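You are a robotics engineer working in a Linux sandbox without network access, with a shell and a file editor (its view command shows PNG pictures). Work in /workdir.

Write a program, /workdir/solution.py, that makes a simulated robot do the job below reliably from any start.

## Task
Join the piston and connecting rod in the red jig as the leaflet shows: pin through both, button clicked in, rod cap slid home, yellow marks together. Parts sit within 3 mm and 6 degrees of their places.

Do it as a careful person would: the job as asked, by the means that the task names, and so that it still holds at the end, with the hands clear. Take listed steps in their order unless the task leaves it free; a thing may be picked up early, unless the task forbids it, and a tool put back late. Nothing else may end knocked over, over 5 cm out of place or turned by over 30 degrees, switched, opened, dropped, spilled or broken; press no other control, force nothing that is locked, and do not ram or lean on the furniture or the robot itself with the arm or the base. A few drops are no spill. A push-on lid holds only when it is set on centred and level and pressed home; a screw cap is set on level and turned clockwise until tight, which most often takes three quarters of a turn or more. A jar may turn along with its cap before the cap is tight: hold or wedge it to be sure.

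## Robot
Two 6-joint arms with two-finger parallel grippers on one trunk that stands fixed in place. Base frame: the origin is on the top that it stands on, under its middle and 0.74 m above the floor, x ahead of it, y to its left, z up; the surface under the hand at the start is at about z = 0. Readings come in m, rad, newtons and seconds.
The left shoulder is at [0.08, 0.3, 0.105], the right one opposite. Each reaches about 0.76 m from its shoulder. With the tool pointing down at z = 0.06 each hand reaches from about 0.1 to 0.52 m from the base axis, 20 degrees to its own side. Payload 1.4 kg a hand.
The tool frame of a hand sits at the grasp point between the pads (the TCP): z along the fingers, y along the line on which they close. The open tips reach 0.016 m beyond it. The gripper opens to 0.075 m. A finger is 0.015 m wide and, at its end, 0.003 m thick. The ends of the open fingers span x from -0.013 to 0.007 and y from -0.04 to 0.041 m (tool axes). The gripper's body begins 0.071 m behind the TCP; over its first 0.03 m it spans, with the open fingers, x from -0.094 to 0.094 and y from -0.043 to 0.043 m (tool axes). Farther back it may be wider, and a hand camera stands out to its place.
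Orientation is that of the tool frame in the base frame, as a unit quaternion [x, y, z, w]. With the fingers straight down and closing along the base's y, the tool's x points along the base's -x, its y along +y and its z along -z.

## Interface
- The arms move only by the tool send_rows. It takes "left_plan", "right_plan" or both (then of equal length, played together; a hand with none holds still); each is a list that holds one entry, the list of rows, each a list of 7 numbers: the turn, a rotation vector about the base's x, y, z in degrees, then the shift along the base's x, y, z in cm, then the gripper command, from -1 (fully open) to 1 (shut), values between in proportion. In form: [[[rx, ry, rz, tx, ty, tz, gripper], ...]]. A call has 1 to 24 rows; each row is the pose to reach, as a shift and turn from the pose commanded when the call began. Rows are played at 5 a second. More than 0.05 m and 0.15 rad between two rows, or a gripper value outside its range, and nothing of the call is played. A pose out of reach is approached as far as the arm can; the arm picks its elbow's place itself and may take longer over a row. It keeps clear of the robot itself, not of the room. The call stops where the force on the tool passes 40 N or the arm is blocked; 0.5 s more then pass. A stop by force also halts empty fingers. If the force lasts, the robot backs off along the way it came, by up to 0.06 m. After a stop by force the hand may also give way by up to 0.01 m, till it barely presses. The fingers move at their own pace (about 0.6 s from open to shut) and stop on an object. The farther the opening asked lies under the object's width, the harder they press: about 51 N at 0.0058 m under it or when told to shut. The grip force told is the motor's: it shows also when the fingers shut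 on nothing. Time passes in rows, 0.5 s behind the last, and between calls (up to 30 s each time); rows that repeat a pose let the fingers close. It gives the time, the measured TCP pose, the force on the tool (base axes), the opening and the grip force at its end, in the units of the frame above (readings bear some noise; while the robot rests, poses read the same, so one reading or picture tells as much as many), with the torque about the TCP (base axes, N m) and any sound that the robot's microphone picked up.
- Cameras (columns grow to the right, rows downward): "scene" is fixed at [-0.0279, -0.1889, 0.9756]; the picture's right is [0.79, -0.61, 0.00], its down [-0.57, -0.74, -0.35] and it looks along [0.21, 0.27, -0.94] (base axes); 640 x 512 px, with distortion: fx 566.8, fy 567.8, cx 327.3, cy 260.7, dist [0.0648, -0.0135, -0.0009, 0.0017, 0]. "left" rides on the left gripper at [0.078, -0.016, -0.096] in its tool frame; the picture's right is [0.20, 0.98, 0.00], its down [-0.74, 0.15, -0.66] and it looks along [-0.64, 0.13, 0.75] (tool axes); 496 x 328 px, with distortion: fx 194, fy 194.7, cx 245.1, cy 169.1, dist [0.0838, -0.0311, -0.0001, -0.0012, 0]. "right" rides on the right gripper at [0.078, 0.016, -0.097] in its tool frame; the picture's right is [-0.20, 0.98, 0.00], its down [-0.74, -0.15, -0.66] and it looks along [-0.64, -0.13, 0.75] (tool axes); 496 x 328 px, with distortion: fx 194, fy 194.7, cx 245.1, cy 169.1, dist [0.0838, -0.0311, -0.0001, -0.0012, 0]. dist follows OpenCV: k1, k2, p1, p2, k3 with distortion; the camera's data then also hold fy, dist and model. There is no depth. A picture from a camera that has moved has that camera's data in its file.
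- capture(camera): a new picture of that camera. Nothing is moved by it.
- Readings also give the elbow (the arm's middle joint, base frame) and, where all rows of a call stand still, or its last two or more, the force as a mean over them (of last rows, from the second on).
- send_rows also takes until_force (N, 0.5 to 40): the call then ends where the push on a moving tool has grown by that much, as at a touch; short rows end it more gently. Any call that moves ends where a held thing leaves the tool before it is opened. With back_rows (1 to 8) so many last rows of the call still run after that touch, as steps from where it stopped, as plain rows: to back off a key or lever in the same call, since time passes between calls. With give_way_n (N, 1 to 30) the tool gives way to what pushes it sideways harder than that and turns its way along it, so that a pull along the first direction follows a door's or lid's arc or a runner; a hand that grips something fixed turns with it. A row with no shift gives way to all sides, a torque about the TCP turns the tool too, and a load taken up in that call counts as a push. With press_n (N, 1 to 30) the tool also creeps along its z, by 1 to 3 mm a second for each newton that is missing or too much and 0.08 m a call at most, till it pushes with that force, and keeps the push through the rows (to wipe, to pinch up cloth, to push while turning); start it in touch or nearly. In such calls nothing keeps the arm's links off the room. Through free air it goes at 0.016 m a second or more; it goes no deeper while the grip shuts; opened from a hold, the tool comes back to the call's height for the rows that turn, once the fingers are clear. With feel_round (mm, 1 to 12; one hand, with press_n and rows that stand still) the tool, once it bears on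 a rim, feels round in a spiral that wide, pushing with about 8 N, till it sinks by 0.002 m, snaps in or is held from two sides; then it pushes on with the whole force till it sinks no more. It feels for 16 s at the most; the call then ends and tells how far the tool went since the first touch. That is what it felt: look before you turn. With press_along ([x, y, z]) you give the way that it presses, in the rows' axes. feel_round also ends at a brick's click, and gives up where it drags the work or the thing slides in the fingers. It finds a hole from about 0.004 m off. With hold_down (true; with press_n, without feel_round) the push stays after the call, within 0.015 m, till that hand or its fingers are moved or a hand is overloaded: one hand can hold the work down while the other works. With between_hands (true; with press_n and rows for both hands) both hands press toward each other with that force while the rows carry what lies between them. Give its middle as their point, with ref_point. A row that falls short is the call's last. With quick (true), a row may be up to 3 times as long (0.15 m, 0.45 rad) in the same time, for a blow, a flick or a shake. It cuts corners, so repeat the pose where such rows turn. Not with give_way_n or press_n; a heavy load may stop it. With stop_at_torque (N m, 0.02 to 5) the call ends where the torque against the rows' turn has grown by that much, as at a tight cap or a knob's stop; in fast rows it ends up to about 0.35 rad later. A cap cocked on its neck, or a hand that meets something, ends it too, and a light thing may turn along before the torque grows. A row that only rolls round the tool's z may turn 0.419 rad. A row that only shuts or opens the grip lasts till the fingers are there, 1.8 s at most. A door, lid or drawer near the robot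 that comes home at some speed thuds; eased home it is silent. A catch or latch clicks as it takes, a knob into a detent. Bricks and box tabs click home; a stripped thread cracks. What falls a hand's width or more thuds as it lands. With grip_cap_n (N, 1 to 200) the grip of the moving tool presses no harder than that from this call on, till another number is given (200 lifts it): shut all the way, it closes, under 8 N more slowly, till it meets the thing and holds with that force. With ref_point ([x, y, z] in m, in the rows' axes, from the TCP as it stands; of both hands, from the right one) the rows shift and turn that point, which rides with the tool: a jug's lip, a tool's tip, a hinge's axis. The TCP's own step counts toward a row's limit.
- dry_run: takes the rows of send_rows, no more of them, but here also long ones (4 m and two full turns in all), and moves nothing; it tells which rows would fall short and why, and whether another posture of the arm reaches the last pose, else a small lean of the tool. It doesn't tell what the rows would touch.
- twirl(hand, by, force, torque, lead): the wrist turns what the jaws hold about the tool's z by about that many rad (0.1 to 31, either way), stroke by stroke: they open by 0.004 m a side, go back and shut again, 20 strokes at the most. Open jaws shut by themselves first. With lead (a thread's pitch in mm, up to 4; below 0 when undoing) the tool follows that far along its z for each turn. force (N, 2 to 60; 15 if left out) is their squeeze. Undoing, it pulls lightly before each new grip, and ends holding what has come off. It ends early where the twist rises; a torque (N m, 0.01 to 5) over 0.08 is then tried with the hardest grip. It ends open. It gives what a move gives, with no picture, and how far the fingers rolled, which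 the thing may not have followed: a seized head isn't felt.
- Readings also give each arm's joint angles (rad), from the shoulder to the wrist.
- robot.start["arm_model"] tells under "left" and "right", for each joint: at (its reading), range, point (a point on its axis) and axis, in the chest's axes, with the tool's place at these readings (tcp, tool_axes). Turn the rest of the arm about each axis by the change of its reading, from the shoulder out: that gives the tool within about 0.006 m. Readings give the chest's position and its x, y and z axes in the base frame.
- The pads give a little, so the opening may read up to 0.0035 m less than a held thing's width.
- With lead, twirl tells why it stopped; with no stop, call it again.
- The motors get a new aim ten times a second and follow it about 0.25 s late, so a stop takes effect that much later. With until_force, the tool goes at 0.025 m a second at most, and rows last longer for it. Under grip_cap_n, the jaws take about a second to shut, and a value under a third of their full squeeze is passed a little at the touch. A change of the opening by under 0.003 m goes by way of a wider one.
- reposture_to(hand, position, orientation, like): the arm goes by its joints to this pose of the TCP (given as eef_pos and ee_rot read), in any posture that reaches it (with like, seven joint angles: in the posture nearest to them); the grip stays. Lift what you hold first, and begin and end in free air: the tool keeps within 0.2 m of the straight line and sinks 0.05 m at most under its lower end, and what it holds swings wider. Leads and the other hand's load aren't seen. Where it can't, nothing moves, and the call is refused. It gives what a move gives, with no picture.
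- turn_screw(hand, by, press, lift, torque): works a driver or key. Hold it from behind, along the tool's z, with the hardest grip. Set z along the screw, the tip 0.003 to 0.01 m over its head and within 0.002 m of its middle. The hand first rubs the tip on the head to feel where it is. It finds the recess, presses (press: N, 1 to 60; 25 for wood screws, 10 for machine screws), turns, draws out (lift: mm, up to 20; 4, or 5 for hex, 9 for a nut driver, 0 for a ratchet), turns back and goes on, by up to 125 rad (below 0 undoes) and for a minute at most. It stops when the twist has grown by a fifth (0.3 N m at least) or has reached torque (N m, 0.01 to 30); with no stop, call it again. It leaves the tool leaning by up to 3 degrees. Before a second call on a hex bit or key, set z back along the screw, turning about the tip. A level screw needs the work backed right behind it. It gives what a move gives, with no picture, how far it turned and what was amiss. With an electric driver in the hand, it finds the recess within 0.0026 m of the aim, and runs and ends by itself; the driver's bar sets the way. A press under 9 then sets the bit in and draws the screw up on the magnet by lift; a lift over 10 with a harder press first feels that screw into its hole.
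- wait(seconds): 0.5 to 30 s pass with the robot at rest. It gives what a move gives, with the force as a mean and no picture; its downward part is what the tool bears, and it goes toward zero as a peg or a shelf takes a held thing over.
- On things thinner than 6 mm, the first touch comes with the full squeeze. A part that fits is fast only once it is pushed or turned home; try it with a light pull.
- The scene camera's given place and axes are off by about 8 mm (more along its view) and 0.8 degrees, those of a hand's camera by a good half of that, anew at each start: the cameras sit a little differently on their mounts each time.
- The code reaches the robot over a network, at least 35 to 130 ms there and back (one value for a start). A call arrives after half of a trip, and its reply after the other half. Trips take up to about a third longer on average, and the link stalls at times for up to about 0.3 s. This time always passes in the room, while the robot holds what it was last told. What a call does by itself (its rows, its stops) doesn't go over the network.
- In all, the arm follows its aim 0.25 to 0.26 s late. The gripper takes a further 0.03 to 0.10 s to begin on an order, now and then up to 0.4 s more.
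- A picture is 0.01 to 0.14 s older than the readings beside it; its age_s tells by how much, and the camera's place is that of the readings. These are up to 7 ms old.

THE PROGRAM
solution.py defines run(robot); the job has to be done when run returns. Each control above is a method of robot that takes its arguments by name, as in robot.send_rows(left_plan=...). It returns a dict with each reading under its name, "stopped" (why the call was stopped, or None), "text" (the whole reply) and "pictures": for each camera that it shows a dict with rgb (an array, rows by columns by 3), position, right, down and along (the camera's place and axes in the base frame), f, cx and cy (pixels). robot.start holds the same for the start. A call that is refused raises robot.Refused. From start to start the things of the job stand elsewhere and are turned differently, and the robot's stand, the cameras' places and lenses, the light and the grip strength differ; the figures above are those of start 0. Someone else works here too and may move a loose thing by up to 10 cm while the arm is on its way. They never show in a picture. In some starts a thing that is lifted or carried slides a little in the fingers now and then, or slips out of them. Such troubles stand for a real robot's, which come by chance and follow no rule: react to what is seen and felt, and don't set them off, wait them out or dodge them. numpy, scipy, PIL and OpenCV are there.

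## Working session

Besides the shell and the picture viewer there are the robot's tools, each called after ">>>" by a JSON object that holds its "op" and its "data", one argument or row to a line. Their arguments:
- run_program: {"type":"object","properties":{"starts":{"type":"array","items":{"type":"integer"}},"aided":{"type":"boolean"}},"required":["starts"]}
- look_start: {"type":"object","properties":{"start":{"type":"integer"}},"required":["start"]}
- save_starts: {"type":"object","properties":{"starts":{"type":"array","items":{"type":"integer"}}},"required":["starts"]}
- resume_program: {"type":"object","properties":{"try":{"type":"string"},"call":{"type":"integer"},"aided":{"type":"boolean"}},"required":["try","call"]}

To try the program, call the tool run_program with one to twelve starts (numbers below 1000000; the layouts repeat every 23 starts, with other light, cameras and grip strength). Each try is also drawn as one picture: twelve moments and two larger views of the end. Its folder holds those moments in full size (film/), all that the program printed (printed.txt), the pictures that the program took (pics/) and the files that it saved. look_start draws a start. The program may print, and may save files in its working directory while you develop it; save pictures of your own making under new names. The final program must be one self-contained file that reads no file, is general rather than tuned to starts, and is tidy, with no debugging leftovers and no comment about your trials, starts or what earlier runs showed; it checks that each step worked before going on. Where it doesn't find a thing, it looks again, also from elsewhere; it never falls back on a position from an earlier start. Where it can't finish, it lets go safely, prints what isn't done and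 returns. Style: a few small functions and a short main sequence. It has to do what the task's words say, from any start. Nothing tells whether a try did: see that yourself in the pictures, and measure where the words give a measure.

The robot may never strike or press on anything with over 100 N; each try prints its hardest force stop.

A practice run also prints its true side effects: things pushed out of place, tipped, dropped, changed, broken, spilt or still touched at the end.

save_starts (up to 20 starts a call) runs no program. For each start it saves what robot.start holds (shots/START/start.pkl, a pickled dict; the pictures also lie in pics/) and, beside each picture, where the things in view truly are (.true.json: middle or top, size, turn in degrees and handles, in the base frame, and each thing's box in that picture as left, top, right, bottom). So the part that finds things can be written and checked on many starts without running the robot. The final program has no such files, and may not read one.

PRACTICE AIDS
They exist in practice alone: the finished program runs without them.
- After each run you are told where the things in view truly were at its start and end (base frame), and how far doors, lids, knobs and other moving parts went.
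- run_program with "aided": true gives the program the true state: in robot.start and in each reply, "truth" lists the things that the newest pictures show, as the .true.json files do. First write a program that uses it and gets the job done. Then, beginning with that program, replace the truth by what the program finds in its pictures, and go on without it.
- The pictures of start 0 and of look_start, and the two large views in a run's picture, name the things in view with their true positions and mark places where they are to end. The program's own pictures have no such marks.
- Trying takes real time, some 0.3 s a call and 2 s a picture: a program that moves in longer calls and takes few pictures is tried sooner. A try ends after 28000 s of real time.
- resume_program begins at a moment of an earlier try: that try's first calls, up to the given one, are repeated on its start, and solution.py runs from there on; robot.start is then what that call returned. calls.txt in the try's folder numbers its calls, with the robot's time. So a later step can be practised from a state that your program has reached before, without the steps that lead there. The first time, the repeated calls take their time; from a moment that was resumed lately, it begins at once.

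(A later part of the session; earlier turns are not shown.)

```bash
cd /workdir; cp -r dev old/dev_c10b 2>/dev/null; ls old; cat dev/build.sh; wc -l dev/p[0-9]*.py
```

```text
dev_c10a
dev_c10b
dev_c5
dev_c6
dev_c7a
dev_c7b
dev_c8a
dev_c9a
dev_c9b
#!/bin/bash
# build.sh final|dev
if [ "$1" = final ]; then cat /workdir/dev/p[0-9]*.py > /workdir/solution.py
else printf "import sys; sys.path.insert(0,'/workdir/dev')\nfrom rec import *\nrun=guarded(lib.run)\n" > /workdir/solution.py; fi
   240 dev/p1_geo.py
   178 dev/p2_models.py
   303 dev/p3_vision.py
    93 dev/p4_kin.py
    49 dev/p5_belief.py
   185 dev/p6_arm.py
   255 dev/p7_cell.py
   161 dev/p8_find.py
   214 dev/p9_plan.py
   216 dev/p9y_hand.py
   260 dev/p9z_job.py
  2154 total
```

```bash
cd /workdir/dev; cat sum.sh; ./sum.sh 028 2>&1 | cut -c1-220 | head -80
```

```text
#!/bin/bash
for d in /workdir/runs/$1_start*; do echo -n "$(basename $d) $(tail -1 $d/notes.txt | cut -d' ' -f1-4) MB$(tail -1 $d/notes.txt | awk '{print $NF}'): "; grep -E "^STEP|^PRINT" $d/notes.txt | grep -v ": done" | sed 's/STEP //; s/ call /@/; s/PRINT Setback: /!/; s/the \(left\|right\) arm was held up: //' | cut -c1-40 | tr '\n' ';'; echo; done
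028_start246 wall 1560 cpu 325 MB498: survey@0;find_parts@18;seat_piston@48;lay_rod@76;slide_rod@99;insert_pin@125;push_pin@148;!out of reach.;push_pin@159;insert_button@171;push_button@203;lay_cap@213;!the fingers misse
028_start247 wall 1860 cpu 491 MB544: survey@0;find_parts@17;seat_piston@51;lay_rod@100;slide_rod@122;insert_pin@148;insert_button@170;push_button@192;lay_cap@201;slide_cap@225;retire@253;
028_start248 wall 1737 cpu 375 MB507: survey@0;find_parts@18;seat_piston@43;lay_rod@107;slide_rod@132;insert_pin@161;insert_button@188;!out of reach.;insert_button@194;push_button@240;lay_cap@255;!the cap is not under th
028_start249 wall 1596 cpu 384 MB524: survey@0;find_parts@20;seat_piston@56;lay_rod@87;slide_rod@109;insert_pin@144;insert_button@172;lay_cap@198;slide_cap@242;retire@263;
028_start251 wall 1791 cpu 435 MB532: survey@0;find_parts@21;seat_piston@50;lay_rod@80;slide_rod@100;insert_pin@126;insert_button@146;!the fingers missed the button.;insert_button@155;push_button@219;lay_cap@228;slide_ca
028_start252 wall 1385 cpu 276 MB527: survey@0;find_parts@18;seat_piston@47;lay_rod@78;slide_rod@100;insert_pin@126;insert_button@155;push_button@182;lay_cap@191;slide_cap@215;retire@239;
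```

```bash
cd /workdir/dev; cat p1_geo.py p2_models.py
```

```text
import collections
import contextlib
import functools
import itertools
import re

import cv2
import numpy as np
from scipy.spatial import ConvexHull
from scipy.spatial.transform import Rotation

MM = 0.001
DEG = np.pi / 180
X, Y, Z = np.eye(3)
DICE = np.random.default_rng(0)


# ---------------------------------------------------------------- poses

def unit(v):
    v = np.asarray(v, float)
    return v / (np.linalg.norm(v, axis=-1, keepdims=True) + 1e-12)


def pose(place=(0, 0, 0), turn=(0, 0, 0)):
    """4x4 pose from a place and a rotation vector or matrix."""
    T = np.eye(4)
    turn = np.asarray(turn, float)
    T[:3, :3] = turn if turn.ndim == 2 else cv2.Rodrigues(turn)[0]
    T[:3, 3] = place
    return T


def spin(axis, degrees):
    return pose(turn=unit(axis) * degrees * DEG)


def inv(T):
    return pose(-T[:3, :3].T @ T[:3, 3], T[:3, :3].T)


def carry(T, points):
    return np.asarray(points) @ T[:3, :3].T + T[:3, 3]


def rotvec(R):
    sine = np.array([R[2, 1] - R[1, 2], R[0, 2] - R[2, 0], R[1, 0] - R[0, 1]]) / 2
    size, cosine = np.linalg.norm(sine), (R[0, 0] + R[1, 1] + R[2, 2] - 1) / 2
    if cosine < -0.99:
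        return Rotation.from_matrix(R[:3, :3]).as_rotvec()
    return sine * (np.arctan2(size, cosine) / size if size > 1e-9 else 1)


def gap(A, B):
    """Shift and turn, in the outer axes, that lead from pose A to pose B."""
    return np.r_[B[:3, 3] - A[:3, 3], rotvec(B[:3, :3] @ A[:3, :3].T)]


def moved(T, step):
    """Pose T after a shift and a turn about its own origin, in the outer axes."""
    turn = pose(turn=step[3:])[:3, :3] if len(step) > 3 else np.eye(3)
    return pose(T[:3, 3] + step[:3], turn @ T[:3, :3])


def angle(a, b):
    return np.arccos(np.clip(unit(a) @ unit(b), -1, 1)) / DEG


def turns(axis, angles, place=(0, 0, 0)):
    """Stack of poses that lie at a place and are turned about x, y or z."""
    T = np.zeros(np.shape(angles) + (4, 4)) + pose(place)
    i, j = (axis + 1) % 3, (axis + 2) % 3
    T[..., i, i] = T[..., j, j] = np.cos(angles)
    T[..., j, i] = np.sin(angles)
    T[..., i, j] = -T[..., j, i]
    return T


def spread(shift, turn, axes=np.eye(3)):
    """Covariance of a pose from its doubts along (mm) and about (degrees) some axes."""
    frame = np.kron(np.eye(2), axes[:3, :3])
    sigma = np.r_[np.ones(3) * shift * MM, np.ones(3) * turn * DEG]
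    return frame @ np.diag(sigma ** 2) @ frame.T


def lever(arm):
    """Turns the step of a body at one point into its step at the end of an arm from there."""
    return np.block([[np.eye(3), np.cross(np.eye(3), arm).T], [np.zeros((3, 3)), np.eye(3)]])


def swing(origin, T, shift, turn):
    """Covariance of a pose that rides on something that shifts and turns about an origin."""
    return lever(T[:3, 3] - origin) @ spread(shift, turn) @ lever(T[:3, 3] - origin).T


def raised(T, height):
    return T + np.outer((0, 0, height, 0), (0, 0, 0, 1))


def laid(T, height):
    return pose((*T[:2, 3], height), np.arctan2(T[1, 0], T[0, 0]) * Z)


# ---------------------------------------------------------------- shapes

RED, BLUE, BRASS, DARK, STEEL, METAL, PALE, PLAIN = range(8)


class Shape:
    """Union of convex solids (corners, paint) and painted marks (outline, normals, paint), given in mm.

    The coat is a paint and the share of the faces that shows it at least; the badge is the middle of a yellow mark.
    """

    def __init__(self, solids, marks=(), step=2.0, creases=True, coat=None, badge=None):
        hulls = [ConvexHull(np.asarray(points, float) * MM) for points, _ in solids]
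        planes = [np.unique(hull.equations.round(6), axis=0) for hull in hulls]
        self.planes = np.vstack(planes)
        self.first = np.cumsum([0] + [len(p) for p in planes[:-1]])
        self.points = np.vstack([hull.points for hull in hulls])
        self.middle = (self.points.min(axis=0) + self.points.max(axis=0)) / 2
        self.radius = np.linalg.norm(self.points - self.middle, axis=1).max()
        rows = [self.solid_edges(hull, paint, step * MM) for hull, (_, paint) in zip(hulls, solids)]
        rows += [self.mark_edges(line, normal, paint, step * MM) for line, normal, paint in marks]
        rows = np.vstack(rows)
        self.at, self.along, self.out, self.face_a, self.face_b = np.split(rows[:, :15], 5, axis=1)
        self.sharp, self.painted = (rows[:, 15] > 0) & creases, rows[:, 15] > 1
        self.paint = rows[:, 16].astype(int)
        self.skin, self.skin_normal = self.surface(hulls)
        self.coat, self.badge = coat, badge

    def surface(self, hulls, count=400):
        """Points strewn over the outside, and their normals."""
        corners = np.vstack([hull.points[hull.simplices] for hull in hulls])
        normals = np.vstack([hull.equations[:, :3] for hull in hulls])
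        areas = np.linalg.norm(np.cross(corners[:, 1] - corners[:, 0], corners[:, 2] - corners[:, 0]), axis=1)
        dice = np.random.default_rng(0)
        chosen = dice.choice(len(areas), count, p=areas / areas.sum())
        points = np.einsum("ij,ijk->ik", dice.dirichlet((1, 1, 1), count), corners[chosen])
        outside = self.distance(points + 0.2 * MM * normals[chosen]) > 0
        return points[outside], normals[chosen][outside]

    def distance(self, points):
        """Signed distance from the shape; beside its edges, a little less."""
        if len(points) > 4000:
            return np.concatenate([self.distance(half) for half in np.array_split(points, 2)])
        heights = points @ self.planes[:, :3].T + self.planes[:, 3]
        return np.maximum.reduceat(heights, self.first, axis=1).min(axis=1)

    def solid_edges(self, hull, paint, step):
        rows = []
        for i, j in np.ndindex(hull.neighbors.shape):
            k = hull.neighbors[i, j]
            a, b = hull.equations[[i, k], :3]
            if k > i and a @ b < 0.9999:
                p, q = hull.points[np.delete(hull.simplices[i], j)]
                count = max(1, round(np.linalg.norm(q - p) / step))
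                rest = [*unit(q - p), *unit(a + b), *a, *b, a @ b < 0.85, paint]
                rows += [[*(p + (q - p) * (n + 0.5) / count), *rest] for n in range(count)]
        rows = np.array(rows)
        at, a, b = rows[:, :3], rows[:, 9:12], rows[:, 12:15]
        solid = [self.distance(at + 0.2 * MM * way) < 0 for way in (a + b, a - b, b - a)]
        crease = solid[0] & (solid[1] != solid[2])
        return rows[crease | ~(solid[0] | solid[1] | solid[2])]

    @staticmethod
    def mark_edges(line, normal, paint, step):
        """The paint lies to the left of the line, seen from outside."""
        line = np.asarray(line, float) * MM
        normal = np.broadcast_to(normal, line.shape)
        rows = []
        for p, q, a, b in zip(line, line[1:], normal, normal[1:]):
            count = max(1, round(np.linalg.norm(q - p) / step))
            face = unit(a + b)
            rest = [*unit(q - p), *unit(np.cross(q - p, face)), *face, *face, 2, paint]
            rows += [[*(p + (q - p) * (n + 0.5) / count), *rest] for n in range(count)]
        return np.array(rows)

    def hides(self, eye, points, growth=-0.25 * MM):
        """Which of the points lie behind the shape, seen from the eye."""
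        if len(points) > 4000:
            return np.concatenate([self.hides(eye, half, growth) for half in np.array_split(points, 2)])
        hidden = np.linalg.norm(np.cross(unit(points - eye), self.middle - eye), axis=1) < self.radius + 2 * MM
        normals = self.planes[:, :3].astype(np.float32)
        height = (normals @ eye + self.planes[:, 3] - growth).astype(np.float32)
        slope = (points[hidden] - eye).astype(np.float32) @ normals.T
        slope[slope == 0] = 1e-12
        reach = -height / slope
        enter = np.maximum.reduceat(np.where(slope < 0, reach, 0), self.first, axis=1)
        leave = np.minimum.reduceat(np.where(slope > 0, reach, 1), self.first, axis=1)
        hidden[hidden] = (enter < np.minimum(leave, 1)).any(axis=1)
        return hidden


def distance(bodies, points, most):
    """Signed distance of some points from the nearest of some shapes with their poses, up to a limit."""
    least = np.zeros(points.shape[:-1]) + most
    for shape, T in bodies:
        near = np.linalg.norm(points - carry(T, shape.middle), axis=-1) < shape.radius + least
        least[near] = np.minimum(least[near], shape.distance(carry(inv(T), points[near])))
    return least


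def box(xs, ys, zs):
    return np.array(list(itertools.product(xs, ys, zs)), float)


def arc(radius, start=0, end=360, count=24, middle=(0, 0)):
    turn = np.linspace(start, end, count + 1) * DEG
    return np.c_[np.cos(turn), np.sin(turn)] * radius + middle


def level(outline, z):
    return np.c_[outline, np.full(len(outline), z)]


def prism(outline, *heights):
    return np.vstack([level(outline, z) for z in heights])


def lathe(*profile, count=24, middle=(0, 0)):
    return np.vstack([level(arc(radius, count=count, middle=middle)[1:], z) for radius, z in profile])


def ring(inner, outer, start, end, heights, count, middle=(0, 0)):
    a, b = arc(inner, start, end, count, middle), arc(outer, start, end, count, middle)
    return [prism(np.vstack([a[i:i + 2], b[i:i + 2]]), *heights) for i in range(count)]


def rectangle(xs, ys):
    return np.array([(xs[i], ys[j]) for i, j in ((0, 0), (1, 0), (1, 1), (0, 1), (0, 0))], float)


def mirrored(points, axis=1):
    return [points, points * np.where(np.arange(3) == axis, -1, 1)]


def on_x(points):
    """Lays a body that was built along z along x."""
    return np.asarray(points)[..., [2, 0, 1]]


# ---------------------------------------------------------------- the things, in mm

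def painted(paint, *solids):
    return [(solid, paint) for solid in solids]


ROD_MARK, CAP_MARK = (132.25, -31.3, 10), (7.25, -31.3, 10)


def yellow_mark(middle):
    return level(rectangle((-5.2, 5.2), (-5.2, 5.2)), 0) + middle, Z, BRASS


def jig_shape():
    """x runs from the block's face at the cradle to the far end of the rails."""
    plate = np.vstack([prism(arc(6, a, a + 90, 3, middle), 0, 5.9) for a, middle in
                       ((0, (222.6, 51.7)), (90, (-79.8, 51.7)), (180, (-79.8, -51.7)), (270, (222.6, -51.7)))])
    return Shape(painted(PLAIN, plate)
                 + painted(STEEL, *mirrored(box((88.4, 208), (40.3, 45.7), (40.3, 46.9))))
                 + painted(RED, box((0, 208), (-45.5, 45.5), (5.9, 40.3)), box((-65.4, -4.3), (-31.6, 31.6), (5.9, 12)),
                           box((-65.7, -58.3), (-19.8, 19.8), (12, 37.6)),
                           *mirrored(box((-40.6, -10.9), (17.3, 25.8), (12, 26.1)))), step=3)


def cradle_shape():
    return Shape(painted(PLAIN, box((-48.5, 48.5), (-41.5, 41.5), (0, 6)))
                 + painted(BLUE, box((-30.5, 30), (-35, 35), (6, 12)), box((-30.5, -22.5), (-21, 21), (12, 40)),
                           *mirrored(box((-8, 21), (22, 32), (12, 20)))), step=4)


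def sockets_shape():
    return Shape([(box((-60, 60), (-24, 24), (0, 6)), PLAIN), (box((-43, 43), (-16.5, 16.5), (6, 20.2)), BLUE)],
                 [(level(arc(10, count=12, middle=(x, 0)), 20.2), Z, PLAIN) for x in (-25, 25)], step=4)


def leaflet_shape():
    """x runs along its foot, y away from the reader."""
    return Shape(painted(PALE, np.vstack([box((-210, 210), (0, 3), [0]), box((-210, 210), (135, 138), [265])])), step=12)


def piston_shape():
    """The origin is in the middle of the bore; x points out of the skirt, z out of the open end of the bore."""
    def band(x, start, end, count):
        line = arc(38.4, start, end, count)
        return on_x(level(line, x)), on_x(level(line / 38.4, 0))

    solids = painted(STEEL, on_x(lathe((38.4, -28.7), (38.4, -16.9), count=36)),
                     *(on_x(wall) for a in (0, 180) for wall in ring(34.9, 38.4, a - 41, a + 41, (-16.9, 20.9), 5)),
                     *mirrored(box((-16.9, 14.9), (-15.8, 15.8), (10.45, 28)), 2),
                     *mirrored(box((-16.9, 14.4), (-29, 29), (21.5, 25.4)), 2))
    solids += painted(BRASS, lathe((11.5, -28), (11.5, -37), count=12))
    marks = [(level(arc(10.25), 28), Z, PLAIN), (*band(-27.5, 360, 0, 36), DARK), (*band(-18.5, 0, 360, 36), DARK)]
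    for a in (0, 180):
        sides = band(-9.8, a - 30.4, a + 30.4, 6), band(16.9, a + 30.4, a - 30.4, 6), band(-9.8, a - 30.4, a, 0)
        marks.append((*(np.vstack(rows) for rows in zip(*sides)), DARK))
    return Shape(solids, marks, coat=(METAL, 0.6))


def rod_shape():
    """The origin is in the eye; x points to the studs, z out of the marked side."""
    return Shape(painted(PLAIN, lathe((14.15, -10), (14.15, 10)),
                         prism([(12, -7.45), (12, 7.45), (99.2, 11.4), (99.2, -11.4)], -7, 7),
                         prism([(99.2, -11.4), (99.2, 11.4), (116.1, 25.1), (116.1, -25.1)], -7, 7),
                         *ring(21, 26.2, 90, 270, (-10, 10), 8, (139.1, 0)),
                         *mirrored(box((117.9, 139.1), (20.8, 37.6), (-10, 10))),
                         *mirrored(on_x(lathe((3.5, 139.1), (3.5, 171), count=12, middle=(30.8, 0))))),
                 [(level(arc(9.9), 10), Z, PLAIN), yellow_mark(ROD_MARK)], coat=(METAL, 0.6), badge=ROD_MARK)


def cap_shape():
    """The origin is in the split face; x points to the arch, z out of the marked side."""
    holes = [(on_x(level(arc(4.4, count=12, middle=(y, 0)), x)), way * X, PLAIN)
             for y in (-31, 31) for x, way in ((0, -1), (20.5, 1))]
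    cap = Shape(painted(PLAIN, *ring(21.05, 27, -90, 90, (-9.9, 9.9), 10), *ring(27, 30.8, -54, 54, (-7, 7), 6),
                        *mirrored(box((0, 20.5), (21.1, 38), (-9.9, 9.9)))),
                holes + [yellow_mark(CAP_MARK)], step=1.5, coat=(METAL, 0.6), badge=CAP_MARK)
    unlined = np.linalg.norm(cap.skin[:, :2], axis=1) > 21.5 * MM
    cap.skin, cap.skin_normal = cap.skin[unlined], cap.skin_normal[unlined]
    return cap


def pin_shape():
    return Shape(painted(STEEL, lathe((8.15, -24), (9.4, -22.75), (9.4, 22.75), (8.15, 24))),
                 [(level(arc(5.1, count=60)[::way], 24 * way), way * Z, DARK) for way in (1, -1)], step=1.5, coat=(STEEL, 0.5))


def button_shape():
    """The stem points down."""
    return Shape(painted(BRASS, lathe((11.5, -2.5), (11.5, 6.5), (6, 7.3)), lathe((8.25, -7.5), (9.5, -6.25), (9.5, -2.5))),
                 step=1.2, coat=(BRASS, 0.7))


# In the tool frame: the middle of the pads, and a finger's sections as z, least x, most x and thickness.
PAD = np.array([1.5, 0, 11]) * MM
FINGER = np.array([(16, -3.6, 6.5, 2.6), (9.7, -10, 7.1, 3.8), (-11, -24.8, 8.3, 6.2), (-45, -42, 11.3, 17)])


def finger_section(z):
    return [np.interp(-z, -FINGER[:, 0], FINGER[:, k]) for k in (1, 2, 3)]


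@functools.cache
def fingers_shape(width, with_roots):
    sections = [box((low, high), (width / 2, width / 2 + thick), [z]) for z, low, high, thick in FINGER]
    solids = [solid for pair in zip(sections, sections[1:]) for solid in mirrored(np.vstack(pair))]
    root = np.vstack([sections[2], box((-70, 14), (width / 2, width / 2 + 30), (-50, -70))])
    return Shape(painted(DARK, *solids, *mirrored(root) * with_roots), creases=False)


def fixtures_shape():
    """The mast with its head and the plates under the arms, in the base frame."""
    return Shape(painted(PLAIN, lathe((52, 0), (52, 50), (44, 100), count=12, middle=(-8, 0)),
                         np.vstack([lathe((48, 90), count=8, middle=(-8, 0)), lathe((60, 190), count=8, middle=(-50, 0)),
                                    lathe((46, 640), count=8, middle=(-250, 0))]),
                         box((-330, -170), (-70, 70), (600, 760)), *mirrored(box((22, 98), (198, 402), (0, 8)))), step=200)


def backdrop_shape():
    """The wall and the cartons along it, from the jig's row."""
    return Shape(painted(PLAIN, box((-1500, 1500), (405, 600), (0, 900)),
                         box((-1500, -325), (320, 410), (0, 90)), box((455, 1500), (310, 410), (0, 60))), step=2000)


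def resting(shape, attitudes, yaws=(0,)):
    """Poses on the bench for some attitudes, each with some turns about the vertical."""
    return np.array([pose((0, 0, -carry(T, shape.points)[:, 2].min())) @ spin(Z, yaw) @ T for T in attitudes for yaw in yaws])


def around(step):
    return range(0, 360, step)


class Guise:
    """A blob of paint to spot a shape by (place and size, mm), and the ways of resting on the bench that show it.

    A way lists attitudes, turns about the vertical and a factor for how well a picture may be expected to suit it.
    """

    def __init__(self, shape, paint, heart, size, *ways):
        self.shape, self.paint, self.heart, self.size = shape, paint, np.array(heart) * MM, size * MM
        self.ways = [Way(resting(shape, attitudes, yaws), allowance) for attitudes, yaws, allowance in ways]

    def spot(self, T):
        """Where the blob appears for a resting pose."""
        return np.r_[carry(T, self.heart)[:2], 0.88 * carry(T, self.shape.points)[:, 2].max()]


class Kind:
    """A shape, the score of a sure fit, how far a fit may be trusted (mm), and its guises."""

    def __init__(self, shape, sure, blur, *guises):
        self.shape, self.sure, self.blur, self.guises = shape, sure, blur, [Guise(shape, *guise) for guise in guises]


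Way = collections.namedtuple("Way", "rests allowance")
FLAT = np.eye(4)
KINDS = {
    "jig": Kind(jig_shape(), 0.4, 0.3, (RED, (95, 0, 40), 90, ([FLAT], range(-170, -9, 4), 1))),
    "cradle": Kind(cradle_shape(), 0.25, 1.5),
    "sockets": Kind(sockets_shape(), 0.25, 1.0),
    "leaflet": Kind(leaflet_shape(), 0.4, 3.0),
    "piston": Kind(piston_shape(), 0.37, 0.3,
                   (METAL, (-5, 0, 8), 60, ([spin(X, -25), FLAT, spin(X, 25), spin(Y, 11)], around(20), 1),
                    ([spin(X, roll) for roll in (-105, -65, 65, 105, 140, 180, 220)], around(24), 1),
                    ([spin(Y, 90)], around(30), 1), ([spin(Y, -90)], around(20), 1))),
    "rod": Kind(rod_shape(), 0.43, 0.3, (BRASS, ROD_MARK, 10, ([FLAT], around(5), 1))),
    "pin": Kind(pin_shape(), 0.45, 0.3, (METAL, (0, 0, 0), 19, ([FLAT], [0], 1), ([spin(Y, 90)], range(0, 180, 15), 1))),
    "button": Kind(button_shape(), 0.45, 0.3,
                   (BRASS, (0, 0, 2), 20, ([FLAT], [0], 1), ([spin(Y, 180)], [0], 1.36),
                    ([spin(Y, 90)], around(30), 1.2), ([spin(Y, 62)], around(30), 1.05))),
    "cap": Kind(cap_shape(), 0.45, 0.3, (BRASS, CAP_MARK, 10, ([FLAT], around(10), 1)),
                (METAL, (14, 0, 0), 42, *(([spin(axis, turn)], range(first, first + 180, 15), 0.88) for first in (0, 180)
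                                          for axis, turn in ((X, 180), (X, 90), (X, -90), (Y, 90), (Y, -90))))),
}
PARTS = ("piston", "rod", "pin", "button", "cap")
FIXTURES, BACKDROP = fixtures_shape(), backdrop_shape()
```

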